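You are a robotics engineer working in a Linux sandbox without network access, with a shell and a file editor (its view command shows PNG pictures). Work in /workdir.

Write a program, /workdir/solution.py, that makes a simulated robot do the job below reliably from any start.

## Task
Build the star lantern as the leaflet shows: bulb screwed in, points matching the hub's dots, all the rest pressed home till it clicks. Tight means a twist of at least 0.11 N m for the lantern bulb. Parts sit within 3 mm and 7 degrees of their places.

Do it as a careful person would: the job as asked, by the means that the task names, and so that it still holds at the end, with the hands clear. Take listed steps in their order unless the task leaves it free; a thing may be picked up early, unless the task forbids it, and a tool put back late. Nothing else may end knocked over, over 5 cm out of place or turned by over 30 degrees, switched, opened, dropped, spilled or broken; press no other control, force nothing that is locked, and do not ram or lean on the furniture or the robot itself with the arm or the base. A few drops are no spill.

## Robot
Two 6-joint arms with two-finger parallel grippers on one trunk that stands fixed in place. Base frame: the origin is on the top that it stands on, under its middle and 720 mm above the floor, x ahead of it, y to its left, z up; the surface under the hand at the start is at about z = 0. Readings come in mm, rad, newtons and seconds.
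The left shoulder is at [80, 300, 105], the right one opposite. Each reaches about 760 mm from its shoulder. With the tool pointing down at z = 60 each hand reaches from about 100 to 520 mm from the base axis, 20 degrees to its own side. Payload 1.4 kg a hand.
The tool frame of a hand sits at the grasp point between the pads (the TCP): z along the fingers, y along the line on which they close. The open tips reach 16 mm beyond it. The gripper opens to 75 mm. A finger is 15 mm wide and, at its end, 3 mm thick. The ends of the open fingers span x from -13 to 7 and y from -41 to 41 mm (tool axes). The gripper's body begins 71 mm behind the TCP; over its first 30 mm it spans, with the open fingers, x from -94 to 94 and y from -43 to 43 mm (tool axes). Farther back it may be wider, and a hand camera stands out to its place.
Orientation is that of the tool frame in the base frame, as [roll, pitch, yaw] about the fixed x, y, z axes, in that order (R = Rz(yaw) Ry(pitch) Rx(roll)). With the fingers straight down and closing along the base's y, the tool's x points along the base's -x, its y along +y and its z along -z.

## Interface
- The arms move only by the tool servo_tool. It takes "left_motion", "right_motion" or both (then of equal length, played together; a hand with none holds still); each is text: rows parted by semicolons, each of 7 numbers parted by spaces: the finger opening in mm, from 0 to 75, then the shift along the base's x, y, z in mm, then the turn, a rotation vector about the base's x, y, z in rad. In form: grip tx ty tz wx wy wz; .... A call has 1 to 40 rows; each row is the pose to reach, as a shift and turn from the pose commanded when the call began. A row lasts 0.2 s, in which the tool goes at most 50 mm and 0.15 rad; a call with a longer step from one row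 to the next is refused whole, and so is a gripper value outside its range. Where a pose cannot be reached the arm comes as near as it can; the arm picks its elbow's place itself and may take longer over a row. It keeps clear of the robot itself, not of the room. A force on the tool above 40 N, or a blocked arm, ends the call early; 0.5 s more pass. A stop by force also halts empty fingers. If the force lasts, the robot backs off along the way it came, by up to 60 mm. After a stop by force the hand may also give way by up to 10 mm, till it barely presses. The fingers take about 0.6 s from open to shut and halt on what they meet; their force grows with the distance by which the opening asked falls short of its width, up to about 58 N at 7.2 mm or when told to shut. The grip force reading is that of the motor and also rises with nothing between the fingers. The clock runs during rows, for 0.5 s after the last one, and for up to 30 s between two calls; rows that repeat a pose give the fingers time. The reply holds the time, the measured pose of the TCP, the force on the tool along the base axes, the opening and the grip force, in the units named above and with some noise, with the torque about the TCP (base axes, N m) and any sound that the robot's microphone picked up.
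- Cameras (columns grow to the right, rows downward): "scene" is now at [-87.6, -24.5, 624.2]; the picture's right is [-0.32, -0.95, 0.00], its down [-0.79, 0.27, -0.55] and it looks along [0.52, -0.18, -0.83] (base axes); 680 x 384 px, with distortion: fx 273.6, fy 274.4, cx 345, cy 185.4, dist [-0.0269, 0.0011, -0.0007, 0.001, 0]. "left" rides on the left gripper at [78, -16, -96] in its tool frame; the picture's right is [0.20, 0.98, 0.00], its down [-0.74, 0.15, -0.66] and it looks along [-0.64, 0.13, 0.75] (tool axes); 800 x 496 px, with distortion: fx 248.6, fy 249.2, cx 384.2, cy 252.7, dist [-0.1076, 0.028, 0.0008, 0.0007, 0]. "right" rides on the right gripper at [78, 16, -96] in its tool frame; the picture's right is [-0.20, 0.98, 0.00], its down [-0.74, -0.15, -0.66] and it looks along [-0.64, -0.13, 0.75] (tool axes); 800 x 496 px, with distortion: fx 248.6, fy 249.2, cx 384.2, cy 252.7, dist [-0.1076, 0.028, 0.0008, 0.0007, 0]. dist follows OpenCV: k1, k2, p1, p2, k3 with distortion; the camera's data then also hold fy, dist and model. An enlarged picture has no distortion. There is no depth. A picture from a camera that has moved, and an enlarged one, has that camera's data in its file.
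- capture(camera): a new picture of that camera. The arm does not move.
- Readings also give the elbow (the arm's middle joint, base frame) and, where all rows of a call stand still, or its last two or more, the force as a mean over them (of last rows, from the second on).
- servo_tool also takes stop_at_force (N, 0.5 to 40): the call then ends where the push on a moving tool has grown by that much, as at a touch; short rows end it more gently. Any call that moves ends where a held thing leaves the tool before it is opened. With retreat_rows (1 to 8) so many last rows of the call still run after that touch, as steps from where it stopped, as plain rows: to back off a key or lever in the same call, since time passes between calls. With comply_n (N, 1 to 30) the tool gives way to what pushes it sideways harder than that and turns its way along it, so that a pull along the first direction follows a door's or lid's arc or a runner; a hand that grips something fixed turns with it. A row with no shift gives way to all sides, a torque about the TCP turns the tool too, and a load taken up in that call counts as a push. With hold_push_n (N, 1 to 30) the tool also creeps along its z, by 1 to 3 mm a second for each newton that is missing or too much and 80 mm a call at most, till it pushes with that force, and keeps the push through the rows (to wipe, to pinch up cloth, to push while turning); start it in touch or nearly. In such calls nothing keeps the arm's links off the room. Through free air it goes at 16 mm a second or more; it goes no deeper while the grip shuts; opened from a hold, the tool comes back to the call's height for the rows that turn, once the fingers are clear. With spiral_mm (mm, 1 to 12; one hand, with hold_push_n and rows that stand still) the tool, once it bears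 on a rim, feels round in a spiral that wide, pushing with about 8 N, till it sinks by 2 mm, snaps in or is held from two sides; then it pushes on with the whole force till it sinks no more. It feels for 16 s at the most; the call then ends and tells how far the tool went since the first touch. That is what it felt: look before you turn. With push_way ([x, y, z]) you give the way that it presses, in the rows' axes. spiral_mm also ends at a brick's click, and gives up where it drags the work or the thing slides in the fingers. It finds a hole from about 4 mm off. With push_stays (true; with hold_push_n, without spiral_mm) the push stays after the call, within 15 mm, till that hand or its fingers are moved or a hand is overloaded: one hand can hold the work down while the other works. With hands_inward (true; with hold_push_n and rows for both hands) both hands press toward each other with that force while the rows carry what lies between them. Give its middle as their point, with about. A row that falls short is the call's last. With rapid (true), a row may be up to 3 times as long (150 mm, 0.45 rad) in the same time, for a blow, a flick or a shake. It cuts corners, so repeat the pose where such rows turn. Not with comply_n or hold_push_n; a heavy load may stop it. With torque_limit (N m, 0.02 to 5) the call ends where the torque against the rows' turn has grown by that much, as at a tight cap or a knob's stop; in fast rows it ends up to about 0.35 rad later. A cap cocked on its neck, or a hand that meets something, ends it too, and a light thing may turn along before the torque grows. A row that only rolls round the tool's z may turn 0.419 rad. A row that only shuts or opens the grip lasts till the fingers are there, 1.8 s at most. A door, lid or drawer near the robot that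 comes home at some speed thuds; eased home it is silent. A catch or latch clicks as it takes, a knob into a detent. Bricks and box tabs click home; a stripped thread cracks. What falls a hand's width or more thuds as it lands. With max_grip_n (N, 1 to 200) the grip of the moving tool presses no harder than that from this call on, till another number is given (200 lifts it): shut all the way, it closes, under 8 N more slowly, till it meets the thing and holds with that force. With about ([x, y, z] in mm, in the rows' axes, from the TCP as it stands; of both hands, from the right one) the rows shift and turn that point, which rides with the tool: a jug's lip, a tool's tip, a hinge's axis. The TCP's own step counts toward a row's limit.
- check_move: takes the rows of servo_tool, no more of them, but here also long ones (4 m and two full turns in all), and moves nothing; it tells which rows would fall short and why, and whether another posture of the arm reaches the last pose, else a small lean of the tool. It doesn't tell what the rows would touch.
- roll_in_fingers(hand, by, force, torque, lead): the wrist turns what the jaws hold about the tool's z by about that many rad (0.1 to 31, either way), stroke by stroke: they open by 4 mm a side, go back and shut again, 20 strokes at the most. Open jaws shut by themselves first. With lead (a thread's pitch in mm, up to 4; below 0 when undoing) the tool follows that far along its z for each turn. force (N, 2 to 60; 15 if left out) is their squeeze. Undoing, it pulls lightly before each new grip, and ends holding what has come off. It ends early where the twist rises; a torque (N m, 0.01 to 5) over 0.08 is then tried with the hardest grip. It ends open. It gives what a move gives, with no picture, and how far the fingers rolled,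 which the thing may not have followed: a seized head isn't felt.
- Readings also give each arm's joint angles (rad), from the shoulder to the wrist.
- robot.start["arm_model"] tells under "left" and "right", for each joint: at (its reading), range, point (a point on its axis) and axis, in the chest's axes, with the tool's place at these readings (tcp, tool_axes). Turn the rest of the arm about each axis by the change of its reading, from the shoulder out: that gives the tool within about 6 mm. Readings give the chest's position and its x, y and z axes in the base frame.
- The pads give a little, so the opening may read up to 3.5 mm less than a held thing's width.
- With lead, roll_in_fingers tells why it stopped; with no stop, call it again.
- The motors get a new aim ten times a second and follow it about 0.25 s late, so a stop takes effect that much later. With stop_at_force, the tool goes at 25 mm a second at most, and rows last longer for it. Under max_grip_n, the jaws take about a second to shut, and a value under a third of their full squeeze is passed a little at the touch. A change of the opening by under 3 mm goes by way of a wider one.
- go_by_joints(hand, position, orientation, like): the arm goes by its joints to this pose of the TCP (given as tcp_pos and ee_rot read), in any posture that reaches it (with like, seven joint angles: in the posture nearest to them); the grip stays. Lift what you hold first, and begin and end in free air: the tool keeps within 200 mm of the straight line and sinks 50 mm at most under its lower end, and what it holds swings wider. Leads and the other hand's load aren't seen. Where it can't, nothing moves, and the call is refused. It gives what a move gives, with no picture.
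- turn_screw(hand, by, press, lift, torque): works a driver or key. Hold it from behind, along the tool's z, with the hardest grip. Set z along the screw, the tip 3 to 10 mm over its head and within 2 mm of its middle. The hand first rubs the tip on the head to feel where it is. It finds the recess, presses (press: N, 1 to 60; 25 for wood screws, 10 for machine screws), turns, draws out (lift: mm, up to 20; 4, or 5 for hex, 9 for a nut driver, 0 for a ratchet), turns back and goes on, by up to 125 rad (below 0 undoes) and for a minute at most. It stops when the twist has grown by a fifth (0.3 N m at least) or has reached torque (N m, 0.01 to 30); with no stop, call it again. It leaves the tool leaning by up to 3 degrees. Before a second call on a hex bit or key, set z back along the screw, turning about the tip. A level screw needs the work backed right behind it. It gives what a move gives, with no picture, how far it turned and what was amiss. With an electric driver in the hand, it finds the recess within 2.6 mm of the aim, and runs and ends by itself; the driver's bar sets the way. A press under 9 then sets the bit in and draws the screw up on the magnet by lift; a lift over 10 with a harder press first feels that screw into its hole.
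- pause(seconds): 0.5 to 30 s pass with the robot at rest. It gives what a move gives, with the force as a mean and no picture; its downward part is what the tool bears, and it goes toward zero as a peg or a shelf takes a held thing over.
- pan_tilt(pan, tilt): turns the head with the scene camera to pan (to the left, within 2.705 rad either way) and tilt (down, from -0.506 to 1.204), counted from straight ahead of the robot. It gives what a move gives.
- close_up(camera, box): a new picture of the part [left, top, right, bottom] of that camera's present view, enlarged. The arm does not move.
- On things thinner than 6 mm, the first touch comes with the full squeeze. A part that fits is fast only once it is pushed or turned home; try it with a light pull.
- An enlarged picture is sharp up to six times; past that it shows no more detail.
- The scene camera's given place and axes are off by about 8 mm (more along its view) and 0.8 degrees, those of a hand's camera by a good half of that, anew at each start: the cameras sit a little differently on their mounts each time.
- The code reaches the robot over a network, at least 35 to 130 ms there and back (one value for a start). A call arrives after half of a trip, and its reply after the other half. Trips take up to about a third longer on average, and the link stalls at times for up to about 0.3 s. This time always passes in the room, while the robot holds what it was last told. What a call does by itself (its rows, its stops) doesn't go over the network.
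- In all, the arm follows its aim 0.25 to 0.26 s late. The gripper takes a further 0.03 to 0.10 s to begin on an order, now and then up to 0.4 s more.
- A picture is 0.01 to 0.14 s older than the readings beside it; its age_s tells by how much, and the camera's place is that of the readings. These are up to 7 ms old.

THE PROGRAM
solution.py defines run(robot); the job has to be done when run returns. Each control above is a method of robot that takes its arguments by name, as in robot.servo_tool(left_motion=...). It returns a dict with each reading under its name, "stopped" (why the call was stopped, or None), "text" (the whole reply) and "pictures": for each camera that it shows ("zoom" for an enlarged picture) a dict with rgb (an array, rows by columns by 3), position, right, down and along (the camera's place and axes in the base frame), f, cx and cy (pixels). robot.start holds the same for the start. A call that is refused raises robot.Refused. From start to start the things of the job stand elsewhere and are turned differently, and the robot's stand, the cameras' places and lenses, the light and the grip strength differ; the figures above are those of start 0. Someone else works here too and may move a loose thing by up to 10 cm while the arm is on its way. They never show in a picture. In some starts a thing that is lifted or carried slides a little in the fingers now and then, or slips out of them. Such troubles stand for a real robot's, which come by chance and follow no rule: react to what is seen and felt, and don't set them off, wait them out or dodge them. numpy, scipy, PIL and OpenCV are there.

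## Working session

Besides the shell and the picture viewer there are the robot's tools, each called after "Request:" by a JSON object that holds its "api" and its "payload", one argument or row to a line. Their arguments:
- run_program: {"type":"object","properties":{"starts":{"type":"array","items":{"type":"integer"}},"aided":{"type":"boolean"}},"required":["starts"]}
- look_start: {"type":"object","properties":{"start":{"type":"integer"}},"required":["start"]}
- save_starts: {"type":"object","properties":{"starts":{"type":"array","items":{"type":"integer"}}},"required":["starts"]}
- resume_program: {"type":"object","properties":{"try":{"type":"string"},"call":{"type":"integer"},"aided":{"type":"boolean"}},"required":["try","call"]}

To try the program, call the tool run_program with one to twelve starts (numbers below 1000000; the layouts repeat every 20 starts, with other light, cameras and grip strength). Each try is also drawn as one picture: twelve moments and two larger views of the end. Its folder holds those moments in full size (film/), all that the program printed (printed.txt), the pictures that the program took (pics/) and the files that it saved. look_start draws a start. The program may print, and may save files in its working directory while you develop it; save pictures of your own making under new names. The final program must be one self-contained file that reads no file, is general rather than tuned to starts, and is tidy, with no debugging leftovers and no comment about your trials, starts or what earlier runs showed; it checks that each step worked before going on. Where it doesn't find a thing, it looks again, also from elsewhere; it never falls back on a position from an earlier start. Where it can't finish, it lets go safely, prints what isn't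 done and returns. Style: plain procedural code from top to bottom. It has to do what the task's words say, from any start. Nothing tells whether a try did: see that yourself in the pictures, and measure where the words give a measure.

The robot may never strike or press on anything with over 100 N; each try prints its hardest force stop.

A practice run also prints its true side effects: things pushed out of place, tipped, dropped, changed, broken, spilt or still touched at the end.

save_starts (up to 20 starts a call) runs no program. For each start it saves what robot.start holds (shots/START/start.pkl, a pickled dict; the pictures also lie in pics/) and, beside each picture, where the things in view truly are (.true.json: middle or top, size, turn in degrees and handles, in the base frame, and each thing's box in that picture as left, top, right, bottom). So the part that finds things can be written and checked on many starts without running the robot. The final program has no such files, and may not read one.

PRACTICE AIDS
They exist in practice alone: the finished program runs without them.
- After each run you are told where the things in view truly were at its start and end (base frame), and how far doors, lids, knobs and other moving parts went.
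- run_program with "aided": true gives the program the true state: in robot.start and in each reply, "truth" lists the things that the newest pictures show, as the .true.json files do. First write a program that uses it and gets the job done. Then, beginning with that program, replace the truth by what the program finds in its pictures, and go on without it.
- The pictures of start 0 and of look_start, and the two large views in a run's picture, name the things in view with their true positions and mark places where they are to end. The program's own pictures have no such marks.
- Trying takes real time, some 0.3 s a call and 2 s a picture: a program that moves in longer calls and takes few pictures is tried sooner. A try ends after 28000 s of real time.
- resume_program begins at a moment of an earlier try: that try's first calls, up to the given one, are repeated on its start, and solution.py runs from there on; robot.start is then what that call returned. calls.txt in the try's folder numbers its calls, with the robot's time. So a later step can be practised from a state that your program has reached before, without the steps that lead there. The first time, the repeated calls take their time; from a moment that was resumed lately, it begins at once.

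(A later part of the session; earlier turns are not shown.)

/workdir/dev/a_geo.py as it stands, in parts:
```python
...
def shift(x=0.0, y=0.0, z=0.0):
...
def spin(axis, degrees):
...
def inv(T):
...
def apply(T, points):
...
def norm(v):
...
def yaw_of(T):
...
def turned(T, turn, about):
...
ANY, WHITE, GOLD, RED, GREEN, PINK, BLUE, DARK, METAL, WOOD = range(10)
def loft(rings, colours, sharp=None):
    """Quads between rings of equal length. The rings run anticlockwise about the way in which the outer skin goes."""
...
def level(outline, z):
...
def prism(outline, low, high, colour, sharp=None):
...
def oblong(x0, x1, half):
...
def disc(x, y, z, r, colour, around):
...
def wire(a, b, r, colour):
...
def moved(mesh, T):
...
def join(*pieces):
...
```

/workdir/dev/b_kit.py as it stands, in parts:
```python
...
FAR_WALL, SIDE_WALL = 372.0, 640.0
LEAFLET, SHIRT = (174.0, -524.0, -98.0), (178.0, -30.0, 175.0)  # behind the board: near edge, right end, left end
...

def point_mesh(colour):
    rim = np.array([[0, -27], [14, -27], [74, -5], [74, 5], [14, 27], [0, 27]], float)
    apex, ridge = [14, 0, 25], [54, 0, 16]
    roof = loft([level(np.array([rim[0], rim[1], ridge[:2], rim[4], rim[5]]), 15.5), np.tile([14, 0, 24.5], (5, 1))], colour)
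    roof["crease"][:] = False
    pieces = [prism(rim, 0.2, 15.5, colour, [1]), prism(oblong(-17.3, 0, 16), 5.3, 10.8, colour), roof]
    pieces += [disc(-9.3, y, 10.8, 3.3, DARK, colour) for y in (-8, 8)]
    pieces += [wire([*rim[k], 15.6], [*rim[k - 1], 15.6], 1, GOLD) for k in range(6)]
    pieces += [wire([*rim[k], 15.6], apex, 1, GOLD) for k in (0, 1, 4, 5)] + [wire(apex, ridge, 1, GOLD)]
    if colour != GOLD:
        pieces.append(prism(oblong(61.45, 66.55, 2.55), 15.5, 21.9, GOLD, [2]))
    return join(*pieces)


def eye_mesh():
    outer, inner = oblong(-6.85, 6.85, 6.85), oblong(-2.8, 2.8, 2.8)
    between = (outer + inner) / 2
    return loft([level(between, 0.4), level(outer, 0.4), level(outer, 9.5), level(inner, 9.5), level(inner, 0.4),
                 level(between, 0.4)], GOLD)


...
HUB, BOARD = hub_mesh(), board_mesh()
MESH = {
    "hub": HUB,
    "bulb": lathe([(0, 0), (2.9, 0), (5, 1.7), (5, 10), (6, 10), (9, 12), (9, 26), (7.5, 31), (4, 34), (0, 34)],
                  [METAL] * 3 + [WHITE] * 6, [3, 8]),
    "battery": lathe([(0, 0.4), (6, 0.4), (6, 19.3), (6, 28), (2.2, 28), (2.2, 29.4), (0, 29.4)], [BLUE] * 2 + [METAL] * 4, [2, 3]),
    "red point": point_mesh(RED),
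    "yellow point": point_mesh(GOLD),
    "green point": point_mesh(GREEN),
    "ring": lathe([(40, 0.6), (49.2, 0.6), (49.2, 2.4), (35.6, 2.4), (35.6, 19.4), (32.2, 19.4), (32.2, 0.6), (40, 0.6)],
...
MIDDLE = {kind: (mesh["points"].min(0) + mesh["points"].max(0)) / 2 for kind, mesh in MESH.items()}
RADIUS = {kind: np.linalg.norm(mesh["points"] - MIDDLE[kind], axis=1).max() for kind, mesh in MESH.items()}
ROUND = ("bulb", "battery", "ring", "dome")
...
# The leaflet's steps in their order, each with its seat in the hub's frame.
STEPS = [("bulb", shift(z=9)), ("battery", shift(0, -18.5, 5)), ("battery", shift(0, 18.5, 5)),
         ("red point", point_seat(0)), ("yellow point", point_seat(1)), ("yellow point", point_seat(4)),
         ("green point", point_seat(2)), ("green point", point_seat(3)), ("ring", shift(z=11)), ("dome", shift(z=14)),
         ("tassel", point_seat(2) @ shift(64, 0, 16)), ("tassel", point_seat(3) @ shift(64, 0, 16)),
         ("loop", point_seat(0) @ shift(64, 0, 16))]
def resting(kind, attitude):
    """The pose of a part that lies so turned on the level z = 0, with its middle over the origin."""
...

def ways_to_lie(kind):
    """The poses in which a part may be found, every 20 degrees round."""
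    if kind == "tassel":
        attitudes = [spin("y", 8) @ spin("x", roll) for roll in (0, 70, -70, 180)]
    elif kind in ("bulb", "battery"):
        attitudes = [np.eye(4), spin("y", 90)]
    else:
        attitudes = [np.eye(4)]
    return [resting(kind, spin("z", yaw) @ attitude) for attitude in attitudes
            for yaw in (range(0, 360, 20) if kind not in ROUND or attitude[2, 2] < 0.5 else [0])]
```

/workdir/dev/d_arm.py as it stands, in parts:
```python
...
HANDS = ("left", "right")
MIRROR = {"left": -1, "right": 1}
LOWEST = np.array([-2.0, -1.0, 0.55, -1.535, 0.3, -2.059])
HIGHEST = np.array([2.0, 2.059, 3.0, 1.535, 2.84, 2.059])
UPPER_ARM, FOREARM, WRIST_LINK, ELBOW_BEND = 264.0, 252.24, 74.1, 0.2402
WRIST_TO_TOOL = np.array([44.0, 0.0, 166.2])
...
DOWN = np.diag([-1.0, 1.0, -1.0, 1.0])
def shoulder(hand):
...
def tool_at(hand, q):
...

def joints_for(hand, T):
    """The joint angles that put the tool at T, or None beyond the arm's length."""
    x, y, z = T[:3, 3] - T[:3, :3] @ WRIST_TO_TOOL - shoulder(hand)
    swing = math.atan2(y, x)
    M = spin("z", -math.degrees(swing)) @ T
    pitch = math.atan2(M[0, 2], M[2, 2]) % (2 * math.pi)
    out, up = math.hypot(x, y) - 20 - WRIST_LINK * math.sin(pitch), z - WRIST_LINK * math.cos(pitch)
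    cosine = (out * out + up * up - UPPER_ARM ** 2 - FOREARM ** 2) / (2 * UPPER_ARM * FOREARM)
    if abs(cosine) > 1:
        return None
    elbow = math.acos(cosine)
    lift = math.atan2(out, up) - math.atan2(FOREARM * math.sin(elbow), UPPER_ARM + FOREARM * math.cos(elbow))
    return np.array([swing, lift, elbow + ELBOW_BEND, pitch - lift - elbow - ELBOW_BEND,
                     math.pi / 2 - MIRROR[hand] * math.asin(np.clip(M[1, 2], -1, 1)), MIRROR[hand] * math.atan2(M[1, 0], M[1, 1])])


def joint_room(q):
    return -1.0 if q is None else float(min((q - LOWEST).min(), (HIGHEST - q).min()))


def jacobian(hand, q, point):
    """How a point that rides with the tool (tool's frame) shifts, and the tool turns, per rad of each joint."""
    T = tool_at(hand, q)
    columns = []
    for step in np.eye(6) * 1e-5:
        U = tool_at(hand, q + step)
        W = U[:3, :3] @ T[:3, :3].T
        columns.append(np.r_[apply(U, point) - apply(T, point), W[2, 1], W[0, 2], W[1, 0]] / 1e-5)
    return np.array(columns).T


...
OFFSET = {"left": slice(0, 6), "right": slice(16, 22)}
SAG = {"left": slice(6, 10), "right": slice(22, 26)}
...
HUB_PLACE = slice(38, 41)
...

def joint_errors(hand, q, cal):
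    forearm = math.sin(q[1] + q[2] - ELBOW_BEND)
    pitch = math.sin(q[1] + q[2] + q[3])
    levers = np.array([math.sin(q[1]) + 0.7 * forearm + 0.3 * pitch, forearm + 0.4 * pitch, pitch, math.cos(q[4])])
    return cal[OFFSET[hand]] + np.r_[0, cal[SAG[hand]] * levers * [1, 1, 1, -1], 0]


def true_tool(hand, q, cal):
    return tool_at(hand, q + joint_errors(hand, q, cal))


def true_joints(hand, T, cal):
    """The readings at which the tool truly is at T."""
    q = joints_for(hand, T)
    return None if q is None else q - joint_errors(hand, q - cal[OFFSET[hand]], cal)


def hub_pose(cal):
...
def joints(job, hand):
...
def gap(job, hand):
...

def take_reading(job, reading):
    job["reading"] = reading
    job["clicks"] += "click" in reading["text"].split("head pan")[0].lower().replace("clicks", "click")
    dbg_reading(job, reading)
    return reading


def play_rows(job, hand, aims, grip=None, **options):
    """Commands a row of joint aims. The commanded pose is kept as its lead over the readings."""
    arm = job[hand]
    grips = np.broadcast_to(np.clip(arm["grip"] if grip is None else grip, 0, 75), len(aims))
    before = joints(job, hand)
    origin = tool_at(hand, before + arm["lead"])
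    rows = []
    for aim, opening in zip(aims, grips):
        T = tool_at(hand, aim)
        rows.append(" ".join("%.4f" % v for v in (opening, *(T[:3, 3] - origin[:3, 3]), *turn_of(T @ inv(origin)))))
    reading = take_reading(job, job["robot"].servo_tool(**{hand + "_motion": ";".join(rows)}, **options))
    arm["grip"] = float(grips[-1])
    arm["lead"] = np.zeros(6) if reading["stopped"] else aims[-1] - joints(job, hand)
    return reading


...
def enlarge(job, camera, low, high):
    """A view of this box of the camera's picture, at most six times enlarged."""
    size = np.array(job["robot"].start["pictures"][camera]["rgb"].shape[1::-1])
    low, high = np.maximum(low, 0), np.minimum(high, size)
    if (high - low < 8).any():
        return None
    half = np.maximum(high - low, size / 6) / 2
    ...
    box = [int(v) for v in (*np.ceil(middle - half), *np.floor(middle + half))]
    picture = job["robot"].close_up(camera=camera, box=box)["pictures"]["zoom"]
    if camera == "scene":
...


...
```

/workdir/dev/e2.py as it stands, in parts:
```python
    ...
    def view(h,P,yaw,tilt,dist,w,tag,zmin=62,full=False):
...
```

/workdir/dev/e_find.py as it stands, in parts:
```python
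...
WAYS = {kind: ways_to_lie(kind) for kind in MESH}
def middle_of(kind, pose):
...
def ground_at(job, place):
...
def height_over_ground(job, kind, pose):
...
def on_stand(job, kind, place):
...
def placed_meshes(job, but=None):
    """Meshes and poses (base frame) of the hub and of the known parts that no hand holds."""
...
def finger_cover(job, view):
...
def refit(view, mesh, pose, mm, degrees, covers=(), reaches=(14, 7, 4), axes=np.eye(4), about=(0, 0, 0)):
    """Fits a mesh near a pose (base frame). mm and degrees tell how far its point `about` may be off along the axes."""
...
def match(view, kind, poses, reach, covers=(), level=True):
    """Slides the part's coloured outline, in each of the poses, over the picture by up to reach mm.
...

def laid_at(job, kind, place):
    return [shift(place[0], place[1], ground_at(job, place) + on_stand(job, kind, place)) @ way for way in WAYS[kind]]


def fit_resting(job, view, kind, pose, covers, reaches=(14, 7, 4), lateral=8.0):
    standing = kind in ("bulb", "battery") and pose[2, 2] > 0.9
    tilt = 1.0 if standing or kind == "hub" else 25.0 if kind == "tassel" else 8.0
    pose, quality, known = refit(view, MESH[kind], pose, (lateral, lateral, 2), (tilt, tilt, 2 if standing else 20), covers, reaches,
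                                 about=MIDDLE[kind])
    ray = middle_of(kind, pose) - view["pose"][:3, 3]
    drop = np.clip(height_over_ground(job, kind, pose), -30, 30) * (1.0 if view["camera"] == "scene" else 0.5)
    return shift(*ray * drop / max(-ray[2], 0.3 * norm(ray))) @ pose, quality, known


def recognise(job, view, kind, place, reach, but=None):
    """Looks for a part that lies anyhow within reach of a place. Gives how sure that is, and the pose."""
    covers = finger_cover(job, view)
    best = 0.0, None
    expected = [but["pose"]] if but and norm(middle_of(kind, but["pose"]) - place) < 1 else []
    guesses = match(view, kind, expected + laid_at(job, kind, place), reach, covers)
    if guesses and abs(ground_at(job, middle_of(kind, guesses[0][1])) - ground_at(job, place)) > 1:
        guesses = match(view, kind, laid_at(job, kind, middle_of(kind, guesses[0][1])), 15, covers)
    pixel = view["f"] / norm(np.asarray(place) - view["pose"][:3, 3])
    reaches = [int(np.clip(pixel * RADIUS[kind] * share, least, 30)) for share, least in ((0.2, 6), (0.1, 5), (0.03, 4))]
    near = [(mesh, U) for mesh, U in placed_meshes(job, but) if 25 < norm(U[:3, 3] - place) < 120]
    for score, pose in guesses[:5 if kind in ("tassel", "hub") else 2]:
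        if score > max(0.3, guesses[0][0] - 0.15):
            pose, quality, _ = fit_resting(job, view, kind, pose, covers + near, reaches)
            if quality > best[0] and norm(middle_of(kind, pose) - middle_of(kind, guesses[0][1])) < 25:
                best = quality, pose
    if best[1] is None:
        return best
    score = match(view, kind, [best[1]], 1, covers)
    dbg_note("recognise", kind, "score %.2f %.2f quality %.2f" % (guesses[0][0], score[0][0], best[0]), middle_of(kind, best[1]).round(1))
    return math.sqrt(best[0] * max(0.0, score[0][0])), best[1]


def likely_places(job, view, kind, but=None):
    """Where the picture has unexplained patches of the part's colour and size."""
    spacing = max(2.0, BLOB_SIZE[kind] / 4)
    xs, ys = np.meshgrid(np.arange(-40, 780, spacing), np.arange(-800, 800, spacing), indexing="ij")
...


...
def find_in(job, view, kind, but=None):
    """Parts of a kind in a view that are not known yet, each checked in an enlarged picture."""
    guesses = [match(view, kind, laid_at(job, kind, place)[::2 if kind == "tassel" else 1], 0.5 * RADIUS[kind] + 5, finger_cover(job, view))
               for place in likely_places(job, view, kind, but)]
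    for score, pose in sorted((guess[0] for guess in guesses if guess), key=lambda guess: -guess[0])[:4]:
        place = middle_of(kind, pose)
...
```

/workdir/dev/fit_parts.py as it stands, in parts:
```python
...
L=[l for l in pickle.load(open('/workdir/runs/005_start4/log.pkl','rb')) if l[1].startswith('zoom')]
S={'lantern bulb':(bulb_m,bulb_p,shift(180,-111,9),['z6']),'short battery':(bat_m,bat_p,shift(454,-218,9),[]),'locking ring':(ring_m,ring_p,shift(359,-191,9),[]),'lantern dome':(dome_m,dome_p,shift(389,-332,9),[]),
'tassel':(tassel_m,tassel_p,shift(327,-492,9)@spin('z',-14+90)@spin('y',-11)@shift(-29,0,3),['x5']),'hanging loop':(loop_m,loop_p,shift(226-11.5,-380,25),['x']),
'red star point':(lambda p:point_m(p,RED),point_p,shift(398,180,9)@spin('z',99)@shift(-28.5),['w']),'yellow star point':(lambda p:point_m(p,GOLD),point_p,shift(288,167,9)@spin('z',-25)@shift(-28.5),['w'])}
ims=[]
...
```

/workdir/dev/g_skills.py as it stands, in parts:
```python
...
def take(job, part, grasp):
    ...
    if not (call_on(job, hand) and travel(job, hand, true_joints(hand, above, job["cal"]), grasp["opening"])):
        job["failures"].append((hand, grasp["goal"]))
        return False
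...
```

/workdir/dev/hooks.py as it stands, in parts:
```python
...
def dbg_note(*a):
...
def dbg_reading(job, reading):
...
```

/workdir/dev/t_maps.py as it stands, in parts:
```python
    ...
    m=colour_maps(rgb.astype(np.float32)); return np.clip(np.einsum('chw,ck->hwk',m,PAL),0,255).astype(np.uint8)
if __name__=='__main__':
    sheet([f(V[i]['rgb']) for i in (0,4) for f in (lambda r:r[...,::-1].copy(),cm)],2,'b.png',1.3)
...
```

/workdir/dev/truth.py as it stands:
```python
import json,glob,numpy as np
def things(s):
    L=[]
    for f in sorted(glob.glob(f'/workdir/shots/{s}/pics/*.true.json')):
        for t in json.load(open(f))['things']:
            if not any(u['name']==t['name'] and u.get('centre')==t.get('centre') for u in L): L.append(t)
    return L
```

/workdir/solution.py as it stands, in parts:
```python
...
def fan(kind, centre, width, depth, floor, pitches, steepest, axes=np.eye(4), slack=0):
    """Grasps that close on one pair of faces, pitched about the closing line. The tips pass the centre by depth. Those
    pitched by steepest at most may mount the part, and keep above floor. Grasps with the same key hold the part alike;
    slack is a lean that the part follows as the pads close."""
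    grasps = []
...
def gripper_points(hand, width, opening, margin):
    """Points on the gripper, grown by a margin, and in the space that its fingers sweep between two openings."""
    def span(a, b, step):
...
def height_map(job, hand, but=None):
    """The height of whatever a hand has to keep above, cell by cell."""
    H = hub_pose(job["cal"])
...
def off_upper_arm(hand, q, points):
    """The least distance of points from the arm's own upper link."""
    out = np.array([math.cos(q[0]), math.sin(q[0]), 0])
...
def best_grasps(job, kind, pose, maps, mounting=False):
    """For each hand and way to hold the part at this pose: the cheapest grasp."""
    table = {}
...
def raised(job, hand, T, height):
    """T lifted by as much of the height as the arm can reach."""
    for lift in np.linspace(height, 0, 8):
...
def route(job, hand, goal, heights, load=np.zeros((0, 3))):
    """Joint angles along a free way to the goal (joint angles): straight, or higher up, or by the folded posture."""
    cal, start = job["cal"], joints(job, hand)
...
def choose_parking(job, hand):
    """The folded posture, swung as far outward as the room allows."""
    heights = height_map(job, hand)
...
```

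```bash
cd /workdir/dev; mkdir -p old1 && cp [a-h]_*.py old1/ && python3 - <<'E'
import re
def sub(f,a,b):
    t=open(f).read(); assert t.count(a)==1,(f,a,t.count(a)); open(f,'w').write(t.replace(a,b))
def between(f,a,b,new):
    t=open(f).read(); i=t.index(a); j=t.index(b,i) if b else len(t); open(f,'w').write(t[:i]+new+t[j:])
between('b_kit.py','def point_mesh','def eye_mesh','''def point_mesh(colour):
    rim = np.array([[0, -27], [13.5, -27], [73.7, -4.9], [73.7, 4.9], [13.5, 27], [0, 27]], float)
    trim = level(rim + 0.36 * np.array([[-1, -1], [0, -1], [1, -1], [1, 1], [0, 1], [-1, 1]]), 15.75)
    apex, ridge = [14, 0, 25.2], [54, 0, 16]
    roof = loft([level(np.array([rim[0], rim[1], ridge[:2], rim[4], rim[5]]), 15.6), np.tile([14, 0, 24.7], (5, 1))], colour)
    roof["crease"][:] = False
    pieces = [prism(rim, 0.1, 15.6, colour, [1]), prism(oblong(-17.5, 0, 16.15), 5.3, 10.85, colour), roof]
    pieces += [disc(-9.4, y, 10.85, 3.3, DARK, colour) for y in (-8, 8)]
    pieces += [wire(trim[k], trim[k - 1], 1, GOLD) for k in range(6)]
    pieces += [wire(trim[k], apex, 1, GOLD) for k in (0, 1, 4, 5)] + [wire(apex, ridge, 1, GOLD)]
    if colour != GOLD:
        pieces.append(loft([level(oblong(64 - half, 64 + half, half), z) for half, z in ((2.5, 15.6), (2.5, 20.6), (1.6, 21.6), (0, 21.6))],
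                           GOLD, [2]))
    return join(*pieces)


''')
sub('b_kit.py','("bulb", shift(z=9))','("bulb", shift(z=10.5))')
sub('b_kit.py','("ring", shift(z=11)), ("dome", shift(z=14))','("ring", shift(z=13)), ("dome", shift(z=16.3))')
between('b_kit.py','def ways_to_lie',None,'''def ways_to_lie(kind):
    """The poses in which a part may be found: for each attitude a list of them, every 20 degrees round."""
    attitudes = [np.eye(4)]
    if kind == "tassel":
        attitudes = [spin("y", -5) @ spin("x", roll) for roll in (0, 70, -70, 180)] + [spin("y", 90)]
    elif kind in ("bulb", "battery"):
        attitudes.append(spin("y", 90))
    return [[resting(kind, spin("z", yaw) @ attitude) for yaw in (range(0, 360, 20) if kind not in ROUND or attitude[2, 2] < 0.5 else [0])]
            for attitude in attitudes]
''')
between('d_arm.py','def joints_for','def jacobian','''def joints_for(hand, T):
    """The joint angles that put the tool at T (one pose or many); not numbers beyond the arm's length."""
    x, y, z = (T[..., :3, 3] - T[..., :3, :3] @ WRIST_TO_TOOL - shoulder(hand)).T
    swing = np.arctan2(y, x)
    aside = np.cos(swing) * T[..., 1, :3].T - np.sin(swing) * T[..., 0, :3].T
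    pitch = np.arctan2(np.cos(swing) * T[..., 0, 2] + np.sin(swing) * T[..., 1, 2], T[..., 2, 2]) % (2 * np.pi)
    out, up = np.hypot(x, y) - 20 - WRIST_LINK * np.sin(pitch), z - WRIST_LINK * np.cos(pitch)
    cosine = (out * out + up * up - UPPER_ARM ** 2 - FOREARM ** 2) / (2 * UPPER_ARM * FOREARM)
    elbow = np.arccos(np.where(np.abs(cosine) <= 1, cosine, np.nan))
    lift = np.arctan2(out, up) - np.arctan2(FOREARM * np.sin(elbow), UPPER_ARM + FOREARM * np.cos(elbow))
    return np.array([swing, lift, elbow + ELBOW_BEND, pitch - lift - elbow - ELBOW_BEND,
                     np.pi / 2 - MIRROR[hand] * np.arcsin(np.clip(aside[2], -1, 1)), MIRROR[hand] * np.arctan2(aside[0], aside[1])]).T


def joint_room(q):
    """How far the nearest joint is from its limit; below 0 where the arm can't get there."""
    return np.fmax(np.minimum(q - LOWEST, HIGHEST - q).min(-1), -1.0)


''')
between('d_arm.py','def joint_errors','def true_tool','''def joint_errors(hand, q, cal):
    _, lift, elbow, wrist, side, _ = q.T
    forearm, pitch = np.sin(lift + elbow - ELBOW_BEND), np.sin(lift + elbow + wrist)
    levers = np.array([np.sin(lift) + 0.7 * forearm + 0.3 * pitch, forearm + 0.4 * pitch, pitch, -np.cos(side)]).T
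    return cal[OFFSET[hand]] + (cal[SAG[hand]] * levers) @ np.eye(6)[1:5]


''')
sub('d_arm.py','return None if q is None else q - joint_errors','return q - joint_errors')
between('d_arm.py','def take_reading','def play_rows','''def listen(job, reply):
    job["clicks"] += any(line.startswith("heard") and ("snap" in line or "click" in line) for line in reply["text"].splitlines())
    dbg_reading(job, reply)
    return reply


def take_reading(job, reading):
    job["reading"] = listen(job, reading)
    return reading


''')
sub('d_arm.py','picture = job["robot"].close_up(camera=camera, box=box)["pictures"]["zoom"]','picture = listen(job, job["robot"].close_up(camera=camera, box=box))["pictures"]["zoom"]')
E
cat > f_plan.py <<'E'
from e_find import *
# ---------------------------------------------------------------- grasps

def finger_back(z):
    return np.interp(z, [-71, -58, -40, -12, 16], [-88, -75, -51, -26.5, -5])


def fan(kind, centre, width, depth, floor, pitches, steepest, axes=np.eye(4), slacks=(), cost=0.0):
    """Grasps that close on one pair of faces, pitched about the closing line. The tips pass the centre by depth. Those
    pitched by steepest at most may mount the part, and keep above floor. Grasps with the same key hold the part alike;
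    a slack is a lean that the part follows as the pads close."""
    grasps = []
    for side in (0,) if kind in ROUND else (0, 180):
        for pitch in pitches:
            hold = shift(*centre) @ axes @ spin("z", side) @ spin("y", pitch) @ DOWN @ shift(-1, 0, depth - 16)
            final = abs(pitch) <= steepest
            if final:
                hold = shift(z=max(0.0, floor - apply(hold, [[-5, 0, 16], [7, 0, 16]])[:, 2].min())) @ hold
            x, y, z = apply(inv(hold), MESH[kind]["points"]).T
            if ((abs(abs(y) - width / 2 - 8) < 6.8) & (z < 15.7) & (x < 8) & (x > finger_back(z))).any():
                continue
            for turn in range(0, 360, 15) if kind in ROUND else [0]:
                for lean in (0, *slacks, *(-slack for slack in slacks)):
                    pose = spin("z", turn) @ hold
                    grasps.append(dict(key=(width, round(yaw_of(axes)) + side, pitch), hold=pose, width=width, final=final, lean=lean,
                                       tool=turned(pose, axes[:3, 0] * math.radians(lean), centre), centre=apply(inv(pose), centre),
                                       cost=cost + abs(lean) / 5))
    return grasps


def eye_grasps(kind, pitches):
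    """Grasps on the square eye with one finger over its stem. Their pitch rolls the part about its length."""
    return [grasp for pitch in pitches
            for grasp in fan(kind, (0, 0, 5), 13.7, 0.7 - abs(pitch) / 28, 0, [pitch], 45, spin("z", 90), cost=2.0)]


GRASPS = {kind: fan(kind, (5.5, 0, 10), 54, 4.5, 5.5, (0, -12, 12, -24, 24, -33, 33, -40, 40), 25, slacks=(6, 12))
          for kind in ("red point", "yellow point", "green point")}
GRASPS["bulb"] = fan("bulb", (0, 0, 21), 18, 5, 14, (0, -15, 15, -30, 30, -50, 50, -90, 90, -70, 70), 50)
GRASPS["battery"] = fan("battery", (0, 0, 22), 12, 4, 16, (0, -15, 15, -30, 30, -50, 50, -90, 90, -70, 70), 50)
GRASPS["ring"] = fan("ring", (0, 0, 13), 71.2, 6, 6, (0, -15, 15, -30, 30), 30)
GRASPS["dome"] = fan("dome", (0, 0, 51.5), 17.4, 4.5, 47, (0, -15, 15, -30, 30), 30)
GRASPS["loop"] = (fan("loop", (0, 0, 5.5), 13.7, 3, 2.5, (0, -15, 15, -30, 30), 30, slacks=(8,)) +
                  eye_grasps("loop", (0, -15, 15, -30, 30)))
GRASPS["tassel"] = (fan("tassel", (0, 0, 5.5), 13.7, 3, 2.5, range(-180, 180, 12), 36, slacks=(12, 24)) +
                    eye_grasps("tassel", range(-54, 55, 9)) +
                    fan("tassel", (0, 0, 5), 9.2, 3, 0, range(-180, 180, 12), -1, spin("x", 90), slacks=(12, 24)))
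TOOLS = {kind: np.array([grasp["tool"] for grasp in grasps]) for kind, grasps in GRASPS.items()}

# ---------------------------------------------------------------- room to move

CELL, CORNER, TALL = 2.0, np.array([-400.0, -1000.0]), 2000.0
FOLDED = np.array([0.0, -0.25, 1.75, 1.35, math.pi / 2, 0.0])
LANTERN = join(*(moved(MESH[kind], seat) for kind, seat in STEPS))


@functools.lru_cache(maxsize=None)
def gripper_points(hand, width, opening, margin):
    """Points on the gripper, grown by a margin, and in the space that its fingers sweep between two openings."""
    def span(a, b, step):
        return np.linspace(a, b, 2 + int((b - a) / step))

    points = []
    for z in (16, 11, 5, -3, -12, -22, -33, -45, -58):
        more = margin + 0.04 * (16 - z)
        thick = np.interp(z, [-58, -40, -12, 16], [27, 16.9, 6.3, 2.2])
        points += [(x, s * y, z) for x in span(finger_back(z) - more, 7 + more, 9) for s in (-1, 1)
                   for y in span(width / 2 + 1, opening / 2 + thick + more, 9)]
    more = margin + 1
    side = max(43, opening / 2 + 27) + more
    points += [(x, y, z) for x in span(-94 - more, 10 + more, 15) for y in span(-side, side, 15) for z in (-71 + more, -105)]
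    points += [(x, 16 * MIRROR[hand] + y, z) for x, z in ((35, -90), (62, -100), (78, -93), (94 + more, -82 + more), (112 + more, -100), (80, -135))
               for y in (-25 - more, 0, 25 + more)]
    points += [(-44 + 45 * math.cos(a), 45 * math.sin(a), z) for a in np.arange(8) * math.pi / 4 for z in (-130, -200)]
    return np.array(points)


def height_map(job, hand, but=None, more=()):
    """The height of whatever a hand has to keep above, cell by cell."""
    H = hub_pose(job["cal"])
    patches = []
    for mesh, U in placed_meshes(job, but) + [(BOARD, H), *more]:
        corners = apply(U, mesh["points"])[mesh["quads"]]
        patches += zip(corners[:, :, 2].max(1), corners)

    def block(x0, x1, y0, y1, top, T=H):
        patches.append((top, apply(T, [[x0, y0, 0], [x1, y0, 0], [x1, y1, 0], [x0, y1, 0]])))

    def column(T, r, top):
        patches.append((top, apply(T, [[r * math.cos(a), r * math.sin(a), 0] for a in np.arange(12) * math.pi / 6])))

    for k in range(20):
        block(LEAFLET[0] + 4.8 * k, FAR_WALL, *LEAFLET[1:], 13.3 * (k + 1))
    for inset, top in ((0, 25), (25, 50), (50, 75)):
        block(SHIRT[0] + inset, FAR_WALL, SHIRT[1] + inset / 2, SHIRT[2] - inset / 2, top)
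    block(FAR_WALL, 1500, -1500, 1500, TALL)
    block(-1500, 1500, -1500, -SIDE_WALL, TALL)
    block(-1500, 1500, SIDE_WALL + 100, 1500, TALL)
    column(shift(5), 66, 40)
    column(shift(-5), 50, TALL)
    for arm in HANDS:
        at = shift(*shoulder(arm))
        block(-36, 36, -101, 101, 6, at)
        column(at, 45, 150)
        if arm != hand and "parking" in job[arm]:
            block(-110, 300, -85, 85, TALL, at @ spin("z", math.degrees(job[arm]["parking"][0])))
    heights = np.zeros((1000, 700), np.float32)
    for top, corners in sorted(patches, key=lambda patch: patch[0]):
        cv2.fillConvexPoly(heights, np.round((corners[:, :2] - CORNER) / CELL * 8).astype(np.int32), float(top), shift=3)
    return heights


def clearance(heights, points):
    column, row = np.clip(np.round((points[:, :2] - CORNER) / CELL).astype(int), 0, [699, 999]).T
    return float((points[:, 2] - heights[row, column]).min())


def off_upper_arm(hand, q, points):
    """The least distance of points from the arm's own upper link."""
    out = np.array([math.cos(q[0]), math.sin(q[0]), 0])
    along = out * math.sin(q[1]) + [0, 0, math.cos(q[1])]
    relative = points - shoulder(hand) - 20 * out
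    return float(np.linalg.norm(relative - np.clip(relative @ along, 0, UPPER_ARM)[:, None] * along, axis=1).min())


def reach_costs(job, hand, poses, widths):
    """How awkward it is for an arm to bring its fingers to each pose, round things of these widths (without end where
    it can't), and the poses, raised a little where the tips would touch the ground."""
    lean = np.degrees(np.arccos(np.clip(-poses[:, 2, 2], -1, 1)))
    tips = np.stack([poses[:, :3] @ [x, 0, 16, 1] + s * (widths[:, None] / 2 + 5) * poses[:, :3, 1] for x in (-5, 7) for s in (-1, 1)])
    lift = np.maximum(0.0, 1.5 - (tips[..., 2] - ground_at(job, tips)).min(0))
    poses = poses.copy()
    poses[:, 2, 3] += lift
    room = np.minimum(*(joint_room(true_joints(hand, shift(z=z) @ poses, job["cal"])) + z / 1000 for z in (0, 30)))
    costs = 4 * np.maximum(0.0, 1 - room / 0.3) + 0.5 * lift + lean / 15
    for arm, U in job["failures"]:
        costs += 5 * (arm == hand) * (np.linalg.norm((U - poses)[:, :3] * [40, 40, 40, 1], axis=(1, 2)) < 25)
    return np.where((lean < 75) & (lift < 4) & (room > 0.05), costs, np.inf), poses


def room_cost(job, hand, T, width, heights):
    """What it costs that the gripper is hemmed in at T, and how wide it may open there."""
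    q = true_joints(hand, T, job["cal"])
    for cost, slack, margin in ((0, 8, 5), (1.5, 5, 2.5), (4, 3, 1)):
        opening = min(75.0, width + 2 * slack)
        points = apply(T, gripper_points(hand, width, opening, margin))
        if clearance(heights, points) > 0 and off_upper_arm(hand, q, points) > 36:
            return cost, opening
    return math.inf, None


def best_grasps(job, kind, pose, maps, mounting=False):
    """For each hand and way to hold the part at this pose: the cheapest grasp."""
    table = {}
    grasps = GRASPS[kind]
    own = np.array([math.inf if mounting and (grasp["lean"] or not grasp["final"]) else grasp["cost"] for grasp in grasps])
    for hand in HANDS:
        costs, goals = reach_costs(job, hand, pose @ TOOLS[kind], np.array([grasp["width"] for grasp in grasps]))
        costs += own
        for i in np.argsort(costs)[:np.isfinite(costs).sum()]:
            key = hand, grasps[i]["key"]
            best = table[key]["cost"] if key in table else math.inf
            if costs[i] < best:
                more, opening = room_cost(job, hand, goals[i], grasps[i]["width"], maps[hand])
                if costs[i] + more < best:
                    table[key] = dict(grasps[i], hand=hand, cost=costs[i] + more, goal=goals[i], opening=opening, part=pose)
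    return table


def resting_places(job, part):
    """Poses on free, flat spots beside the lantern where a part may be put down to be taken anew."""
    kind = part["kind"]
    heights = np.minimum(*(height_map(job, hand, part, [(LANTERN, hub_pose(job["cal"]))]) for hand in HANDS))
    free = []
    reach = int((min(RADIUS[kind], 45) + 18) / CELL)
    for x in range(130, 540, 20):
        for y in range(-560, 561, 20):
            column, row = ((np.array([x, y]) - CORNER) / CELL).astype(int)
            patch = heights[row - reach:row + reach, column - reach:column + reach]
            if np.ptp(patch) < 1 and patch.max() < 10:
                free.append((x, y, float(patch.max())))
    spots = []
    for wish in ((300, 0), (200, 0), (400, 0), (300, -130), (300, 130), (380, -300), (380, 300), (480, -150), (480, 150), (330, -480)):
        left = [spot for spot in free if all(math.dist(spot, other) > 50 for other in spots)]
        spots += [min(left, key=lambda spot: math.dist(spot[:2], wish))] if left else []
    attitudes = [] if kind == "bulb" else [WAYS[kind][0][0]]
    if kind in ("bulb", "battery") and part["pose"][2, 2] < 0.5 or kind == "tassel":
        attitudes.append(WAYS[kind][-1][0])
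    if kind == "tassel" and abs(part["pose"][2, 1]) > 0.7:
        attitudes.append(WAYS[kind][1 if part["pose"][2, 1] > 0 else 2][0])
    return [shift(*spot) @ spin("z", yaw) @ attitude for spot in spots for attitude in attitudes
            for yaw in ([0] if kind in ROUND and attitude[2, 2] > 0.5 else range(0, 360, 30))]


def plan(job, part, seat, aside=False):
    """The next grasp on a loose part, and where to take the part: to its seat or, if no one grasp serves for both or it
    is only to be put aside, to a resting place on the way. None if there is no way."""
    kind = part["kind"]
    maps = {hand: height_map(job, hand, part) for hand in HANDS}
    picks = best_grasps(job, kind, part["pose"], maps)
    direct = {key: (put["cost"], put, True) for key, put in best_grasps(job, kind, hub_pose(job["cal"]) @ seat, maps, True).items()}
    by_rest = {}

    def cheapest(table, *onwards):
        return min(((table[key]["cost"] + onward[key][0], key, onward[key]) for onward in onwards for key in table if key in onward),
                   default=(math.inf, None, None), key=lambda way: way[0])

    if picks and (aside or cheapest(picks, direct)[0] > 13):
        tables = [best_grasps(job, kind, pose, maps) for pose in resting_places(job, part)]
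        for table in tables * 3:
            rest = min(cheapest(table, direct, by_rest)[0], 100 if aside else math.inf) + 8
            for key, put in table.items():
                if not put["lean"] and put["cost"] + rest < by_rest.get(key, [math.inf])[0]:
                    by_rest[key] = put["cost"] + rest, put, False
    cost, key, onward = cheapest(picks, by_rest, {} if aside else direct)
    return key and dict(cost=cost, part=part, pick=picks[key], put=onward[1], mounts=onward[2])


def in_the_way(job, part):
    """Whether a loose part lies so near the lantern's place that it would hinder the work or be shut in."""
    H = hub_pose(job["cal"])
    heights = np.zeros((400, 400), np.uint8)
    for corners in LANTERN["points"][LANTERN["quads"]]:
        cv2.fillConvexPoly(heights, np.round(corners[:, :2] + 200).astype(np.int32), 1)
    distance = cv2.distanceTransform(1 - heights, cv2.DIST_L2, 3)
    column, row = np.clip(np.round(apply(inv(H) @ part["pose"], MESH[part["kind"]]["points"])[:, :2] + 200).astype(int), 0, 399).T
    return distance[row, column].min() < 10


def raised(job, hand, T, height):
    """T lifted by as much of the height as the arm can reach."""
    for lift in np.linspace(height, 0, 8):
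        if joint_room(true_joints(hand, shift(z=lift) @ T, job["cal"])) > 0.03:
            break
    return shift(z=lift) @ T


def route(job, hand, goal, heights, load=np.zeros((0, 3))):
    """Joint angles along a free way to the goal (joint angles): straight, or higher up, or by the folded posture."""
    cal, start = job["cal"], joints(job, hand)
    opening = 5.0 * math.ceil(max(gap(job, hand), job[hand]["grip"]) / 5)

    def above(q, height):
        T = true_tool(hand, q, cal)
        top = raised(job, hand, T, max(0.0, height - T[2, 3]))[2, 3] - T[2, 3]
        return [q] + [true_joints(hand, shift(z=z) @ T, cal) for z in np.linspace(0, top, 5)[1:] if top > 1]

    def off_trunk(q):
        return np.r_[MIRROR[hand] * min(MIRROR[hand] * q[0], 0.8), q[1:]]

    def worst(path, margin):
        points = np.vstack([gripper_points(hand, opening, opening, margin), load])
        fine = np.vstack([np.linspace(a, b, 2 + int(np.abs(b - a).max() / 0.05)) for a, b in zip(path, path[1:])])
        return min(clearance(heights, apply(true_tool(hand, q, cal), points)) for q in fine)

    for margin in (10, 1):
        ways = []
        for height, detour in ((0, 0), (90, 0), (115, 0), (145, 0), (115, 1), (145, 1), (115, 2), (145, 2), (180, 0), (180, 2)):
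            up, down = above(start, height), above(goal, height)[::-1]
            a, b = off_trunk(up[-1]), off_trunk(down[0])
            between = [[], [a, b], [a, np.r_[a[0], FOLDED[1:5], a[5]], np.r_[b[0], FOLDED[1:5], b[5]], b]][detour]
            ways.append((worst([up[-1], *between, down[0]], margin), up[1:] + between + down))
            if ways[-1][0] > 12:
                break
        room, path = max(ways, key=lambda way: way[0])
        if room > -1:
            return path
    return None


def choose_parking(job, hand):
    """The folded posture, swung as far outward as the room allows."""
    heights = height_map(job, hand)
    for swing in np.arange(1.2, -0.5, -0.1):
        q = FOLDED + [-MIRROR[hand] * swing, 0, 0, 0, 0, 0]
        if clearance(heights, apply(tool_at(hand, q), gripper_points(hand, 75, 75, 40))) > 0:
            break
    return q
E
cat > t_plan.py <<'E'
import time,builtins,sys,pickle
from f_plan import *
from truth import things
NAME={'red star point':'red point','yellow star point':'yellow point','green star point':'green point','lantern bulb':'bulb','short battery':'battery','locking ring':'ring','lantern dome':'dome','tassel':'tassel','hanging loop':'loop'}
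def world(s,sign=1):
    L=things(s%20); b=np.array([t for t in L if t['name']=='hanging loop'][0]['centre'])+[109,330,0]
    cal=np.zeros(41); cal[HUB_PLACE]=b[0]-2,b[1],0
    if s>=20:
        rng=np.random.default_rng(s); sign=rng.choice([-1,1])
        for h in HANDS: cal[OFFSET[h]]=np.radians(rng.normal(size=6)*[1,1.3,1.3,2,2,2])
    job=dict(cal=cal,parts=[],hub_found=True,failures=[],left={},right={})
    for t in L:
        if t['name'] in NAME:
            k=NAME[t['name']]; tilt=t['tilt']; A=spin('z',t['yaw']+90)
            if k=='tassel': A=A@spin('y',-5)@spin('x',sign*tilt*(tilt>8))
            elif tilt>60: A=A@spin('y',90)
            c=t['centre']; T=shift(c[0],c[1],0)@resting(k,A); T=shift(z=-height_over_ground(job,k,T))@T
            job['parts'].append(dict(kind=k,pose=T,state='loose',truth=t))
    for h in HANDS: job[h]['parking']=choose_parking(job,h)
    return job
def say(pl): return '%s%.0f%s'%(pl['pick']['hand'][0],pl['cost'],'' if pl['mounts'] else '*')
if __name__=='__main__':
  for s in map(int,sys.argv[1:]):
    job=world(s); t=time.time(); out=[]
    for p in job['parts']:
        if in_the_way(job,p):
            pl=plan(job,p,dict(STEPS)[p['kind']],True); out.append('ASIDE:%s:%s'%(p['kind'][:3],pl and say(pl)))
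            if pl: p['pose']=pl['put']['part']@pl['put']['hold']@inv(pl['pick']['hold'])
    for kind,seat in STEPS:
        c=[p for p in job['parts'] if p['kind']==kind and p['state']=='loose']
        if not c: out.append(kind[:3]+':?'); continue
        P=[(plan(job,p,seat),p) for p in c]; pl,p=min(P,key=lambda x:x[0]['cost'] if x[0] else 1e9)
        out.append('%s:%s'%(kind[:3],say(pl)+(str(pl['pick']['key'][1:]).replace(' ','') if kind=='tassel' else '') if pl else 'NONE'+str((p['truth']['centre'],p['truth']['yaw'],p['truth']['tilt']))))
        p.update(state='mounted',pose=seat)
    print(s,job['cal'][38:40],' '.join(out),'%.0fs'%(time.time()-t),flush=True)
E
export OMP_NUM_THREADS=1; timeout 560 python3 t_plan.py $(seq 0 9) > /tmp/p1.txt & timeout 560 python3 t_plan.py $(seq 10 19) > /tmp/p2.txt; wait; cat /tmp/p1.txt /tmp/p2.txt
```

```text
Traceback (most recent call last):
  File "/workdir/dev/t_plan.py", line 27, in <module>
    pl=plan(job,p,dict(STEPS)[p['kind']],True); out.append('ASIDE:%s:%s'%(p['kind'][:3],pl and say(pl)))
  File "/workdir/dev/f_plan.py", line 200, in plan
    picks = best_grasps(job, kind, part["pose"], maps)
  File "/workdir/dev/f_plan.py", line 158, in best_grasps
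    costs, goals = reach_costs(job, hand, pose @ TOOLS[kind], np.array([grasp["width"] for grasp in grasps]))
                                          ~~~~~^~~~~~~~~~~~~
ValueError: matmul: Input operand 1 has a mismatch in its core dimension 0, with gufunc signature (n?,k),(k,m?)->(n?,m?) (size 0 is different from 4)
Traceback (most recent call last):
  File "/workdir/dev/t_plan.py", line 32, in <module>
    P=[(plan(job,p,seat),p) for p in c]; pl,p=min(P,key=lambda x:x[0]['cost'] if x[0] else 1e9)
        ~~~~^^^^^^^^^^^^
  File "/workdir/dev/f_plan.py", line 200, in plan
    picks = best_grasps(job, kind, part["pose"], maps)
  File "/workdir/dev/f_plan.py", line 158, in best_grasps
    costs, goals = reach_costs(job, hand, pose @ TOOLS[kind], np.array([grasp["width"] for grasp in grasps]))
                                          ~~~~~^~~~~~~~~~~~~
ValueError: matmul: Input operand 1 has a mismatch in its core dimension 0, with gufunc signature (n?,k),(k,m?)->(n?,m?) (size 0 is different from 4)
```

```bash
cd /workdir/dev; cat > edit.py <<'E'
def sub(f,a,b):
    t=open(f).read(); assert t.count(a)==1,(f,a,t.count(a)); open(f,'w').write(t.replace(a,b))
def between(f,a,b,new):
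    t=open(f).read(); i=t.index(a); j=t.index(b,i) if b else len(t); open(f,'w').write(t[:i]+new+t[j:])
E
python3 - <<'E'
from edit import *
sub('f_plan.py','- width / 2 - 8) < 6.8)','- width / 2 - 8) < 6.5)')
between('e_find.py','def laid_at','def likely_places','''def laid_at(job, kind, place):
    """For each attitude, the poses in which a part may lie at a place."""
    base = shift(place[0], place[1], ground_at(job, place) + on_stand(job, kind, place))
    return [[base @ way for way in ways] for ways in WAYS[kind]]


def fit_resting(job, view, kind, pose, covers, reaches=(14, 7, 4), lateral=8.0):
    """Fits a part that rests on the table or the board, and settles it there along the line of sight."""
    upright = kind in ("bulb", "battery", "tassel") and abs(pose[2, 0 if kind == "tassel" else 2]) > 0.9
    degrees = (1.5, 1.5, 20) if upright or kind == "hub" else (8, 8, 20)
    axes = np.eye(4)
    if kind == "tassel" and not upright:
        axes, degrees = spin("z", yaw_of(pose)), (25, 5, 20)
    pose, quality, known = refit(view, MESH[kind], pose, (lateral, lateral, 2.5), degrees, covers, reaches, axes, MIDDLE[kind])
    ray = middle_of(kind, pose) - view["pose"][:3, 3]
    drop = np.clip(height_over_ground(job, kind, pose), -30, 30)
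    if view["camera"] != "scene":
        drop *= 0.5 * math.exp(-(drop / 8) ** 2)
    return shift(*ray * drop / max(-ray[2], 0.3 * norm(ray))) @ pose, quality, known


def recognise(job, view, kind, place, reach, but=None):
    """Looks for a part that lies anyhow within reach of a place. Gives how sure that is, and the pose."""
    covers = finger_cover(job, view)
    expected = [[but["pose"]]] if but and norm(middle_of(kind, but["pose"]) - place) < 1 else []
    groups = [match(view, kind, poses, reach, covers) for poses in laid_at(job, kind, place)]
    if not all(groups):
        return 0.0, None
    top, found = max((group[0] for group in groups), key=lambda guess: guess[0])
    found = middle_of(kind, found)
    if abs(ground_at(job, found) - ground_at(job, place)) > 1:
        groups += [match(view, kind, poses, 15, covers) for poses in laid_at(job, kind, found)]
    pixel = view["f"] / norm(np.asarray(place) - view["pose"][:3, 3])
    reaches = [int(np.clip(pixel * RADIUS[kind] * share, least, 30)) for share, least in ((0.2, 6), (0.1, 5), (0.03, 4))]
    near = [(mesh, U) for mesh, U in placed_meshes(job, but) if 25 < norm(U[:3, 3] - place) < 120]
    best = 0.0, None
    for group in [match(view, kind, poses, reach, covers) for poses in expected] + groups:
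        for score, pose in group[:4 if kind == "hub" else 2]:
            if score > max(0.3, top - 0.2, group[0][0] - 0.1) and norm(middle_of(kind, pose) - found) < 25:
                pose, quality, _ = fit_resting(job, view, kind, pose, covers + near, reaches)
                score = max([0.0] + [score for score, _ in match(view, kind, [pose], 1, covers)])
                sure = math.sqrt(quality * score) - 0.04 * (kind in ROUND and pose[2, 2] < 0.5)
                dbg_note("   guess", kind, "score %.2f quality %.2f sure %.2f" % (score, quality, sure), middle_of(kind, pose).round(1), pose[2, :3].round(2))
                if sure > best[0]:
                    best = sure, pose
    return best


''')
sub('e_find.py','''    guesses = [match(view, kind, laid_at(job, kind, place)[::2 if kind == "tassel" else 1], 0.5 * RADIUS[kind] + 5, finger_cover(job, view))
               for place in likely_places(job, view, kind, but)]
''','''    guesses = [match(view, kind, sum(laid_at(job, kind, place), [])[::3 if kind == "tassel" else 1], 0.5 * RADIUS[kind] + 5,
                     finger_cover(job, view)) for place in likely_places(job, view, kind, but)]
''')
E
export OMP_NUM_THREADS=1; timeout 560 python3 t_plan.py $(seq 0 9) > /tmp/p1.txt & timeout 560 python3 t_plan.py $(seq 10 19) > /tmp/p2.txt; wait; cat /tmp/p1.txt /tmp/p2.txt
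```

```text
0 [ 383. -100.] ASIDE:bul:None bul:r2 bat:r3 bat:r0 red:l19* yel:r3 yel:l11* gre:l5 gre:l12* rin:r0 dom:r1 tas:r1(180,0) tas:r24*(270,-54) loo:r2 11s
1 [ 383. -200.] ASIDE:rin:r8* ASIDE:tas:r21* bul:r0 bat:r3 bat:r6 red:r8* yel:r7 yel:r10 gre:r5 gre:l12* rin:r0 dom:r4 tas:r0(180,0) tas:r26*(0,168) loo:r2 13s
2 [333. 150.] ASIDE:yel:l12* bul:l0 bat:l0 bat:l3 red:l10 yel:l2 yel:l10* gre:l4 gre:l2 rin:l3 dom:r4 tas:l11(180,0) tas:r15(180,-24) loo:l5 9s
3 [ 383. -200.] ASIDE:gre:l8* bul:r0 bat:r0 bat:? red:r7 yel:r2 yel:r3 gre:r4 gre:l12* rin:r0 dom:r1 tas:r12(180,-12) tas:r19*(270,-45) loo:r2 9s
4 [333. -50.] ASIDE:rin:r8* bul:r0 bat:r5 bat:r0 red:l14* yel:l3 yel:r7 gre:l4 gre:l4 rin:r0 dom:r1 tas:r2(180,-12) tas:r6(180,0) loo:r5 2s
5 [ 383. -200.] ASIDE:bul:None ASIDE:tas:r17* bul:r0 bat:r0 bat:r0 red:l13* yel:r2 yel:r4 gre:r4 gre:l12* rin:r0 dom:r2 tas:r0(180,0) tas:r12(180,-12) loo:r2 7s
6 [ 383. -200.] ASIDE:yel:r8* ASIDE:gre:r10* ASIDE:bat:r8* ASIDE:tas:r24* ASIDE:tas:r9* bul:r4 bat:r0 bat:r0 red:r13* yel:r2 yel:l21* gre:r4 gre:l12* rin:r0 dom:r1 tas:r0(180,0) tas:r17*(270,-45) loo:r2 14s
7 [ 383. -100.] ASIDE:bat:r8* bul:r1 bat:r3 bat:r0 red:l11* yel:l5 yel:l12* gre:r4 gre:r4 rin:r0 dom:r2 tas:r10(180,-12) tas:r11(180,0) loo:r2 2s
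8 [ 283. -200.] ASIDE:yel:r10* bul:r0 bat:r0 bat:? red:r2 yel:r2 yel:l10* gre:r7 gre:l12* rin:r0 dom:r0 tas:r1(180,0) tas:NONE([177.0, -344.0, 18.0], 130.0, 63) loo:r0 10s
9 [ 383. -200.] ASIDE:rin:r8* bul:r2 bat:r0 bat:r0 red:l8* yel:r4 yel:r4 gre:r4 gre:l12* rin:r0 dom:r2 tas:r0(180,0) tas:r5(180,0) loo:r2 3s
10 [ 283. -100.] ASIDE:gre:l8* ASIDE:rin:r8* ASIDE:dom:r8* bul:r0 bat:r5 bat:r0 red:l7 yel:l6 yel:l13* gre:r2 gre:l6 rin:r0 dom:r0 tas:r2(180,0) tas:r16(180,-12) loo:r1 7s
11 [ 383. -100.] ASIDE:tas:r20* bul:r0 bat:r3 bat:r2 red:l12* yel:l7 yel:l10* gre:l5 gre:r5 rin:r0 dom:r1 tas:r0(180,0) tas:r33*(0,-156) loo:r2 10s
12 [ 383. -200.] ASIDE:yel:r11* ASIDE:bul:None bul:r2 bat:r0 bat:r0 red:r0 yel:r6 yel:r4 gre:r4 gre:l12* rin:r1 dom:r1 tas:r18*(90,45) tas:r29*(0,168) loo:r2 14s
13 [ 383. -100.] ASIDE:yel:l8* ASIDE:bul:None bul:r1 bat:r3 bat:? red:l10* yel:l3 yel:r4 gre:l5 gre:l12* rin:r0 dom:r2 tas:r4(180,-12) tas:r11(180,-12) loo:r2 3s
14 [333. 150.] bul:l4 bat:r5 bat:r10* red:l1 yel:l2 yel:l10* gre:l5 gre:l7 rin:l1 dom:r4 tas:l4(180,-12) tas:r19*(90,45) loo:l5 9s
15 [ 383. -100.] ASIDE:tas:r9* bul:r0 bat:r3 bat:l5 red:l11* yel:l3 yel:l11* gre:r5 gre:l18* rin:r0 dom:r2 tas:r0(180,0) tas:r4(180,-24) loo:r2 5s
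16 [ 383. -100.] ASIDE:yel:l11* ASIDE:bul:None bul:r0 bat:r3 bat:r23* red:l14* yel:r3 yel:r6 gre:l5 gre:r5 rin:r0 dom:r1 tas:r3(180,-12) tas:r5(180,-24) loo:r2 3s
17 [ 383. -200.] ASIDE:yel:r8* ASIDE:rin:r8* bul:r0 bat:r0 bat:r0 red:l12* yel:r2 yel:l10* gre:r4 gre:r4 rin:r0 dom:r4 tas:r1(0,0) tas:r15(180,-24) loo:r2 11s
18 [ 333. -250.] ASIDE:yel:r13* ASIDE:tas:r25* bul:r0 bat:r0 bat:r0 red:r2 yel:r2 yel:r3 gre:r4 gre:l12* rin:r0 dom:r2 tas:r1(180,0) tas:r6(180,0) loo:r1 6s
19 [ 283. -200.] bul:r0 bat:r0 bat:r0 red:r7 yel:l8 yel:r4 gre:r4 gre:l12* rin:r0 dom:r2 tas:r1(0,0) tas:NONE([63.0, -513.0, 9.0], -77.0, 11) loo:r0 5s
```

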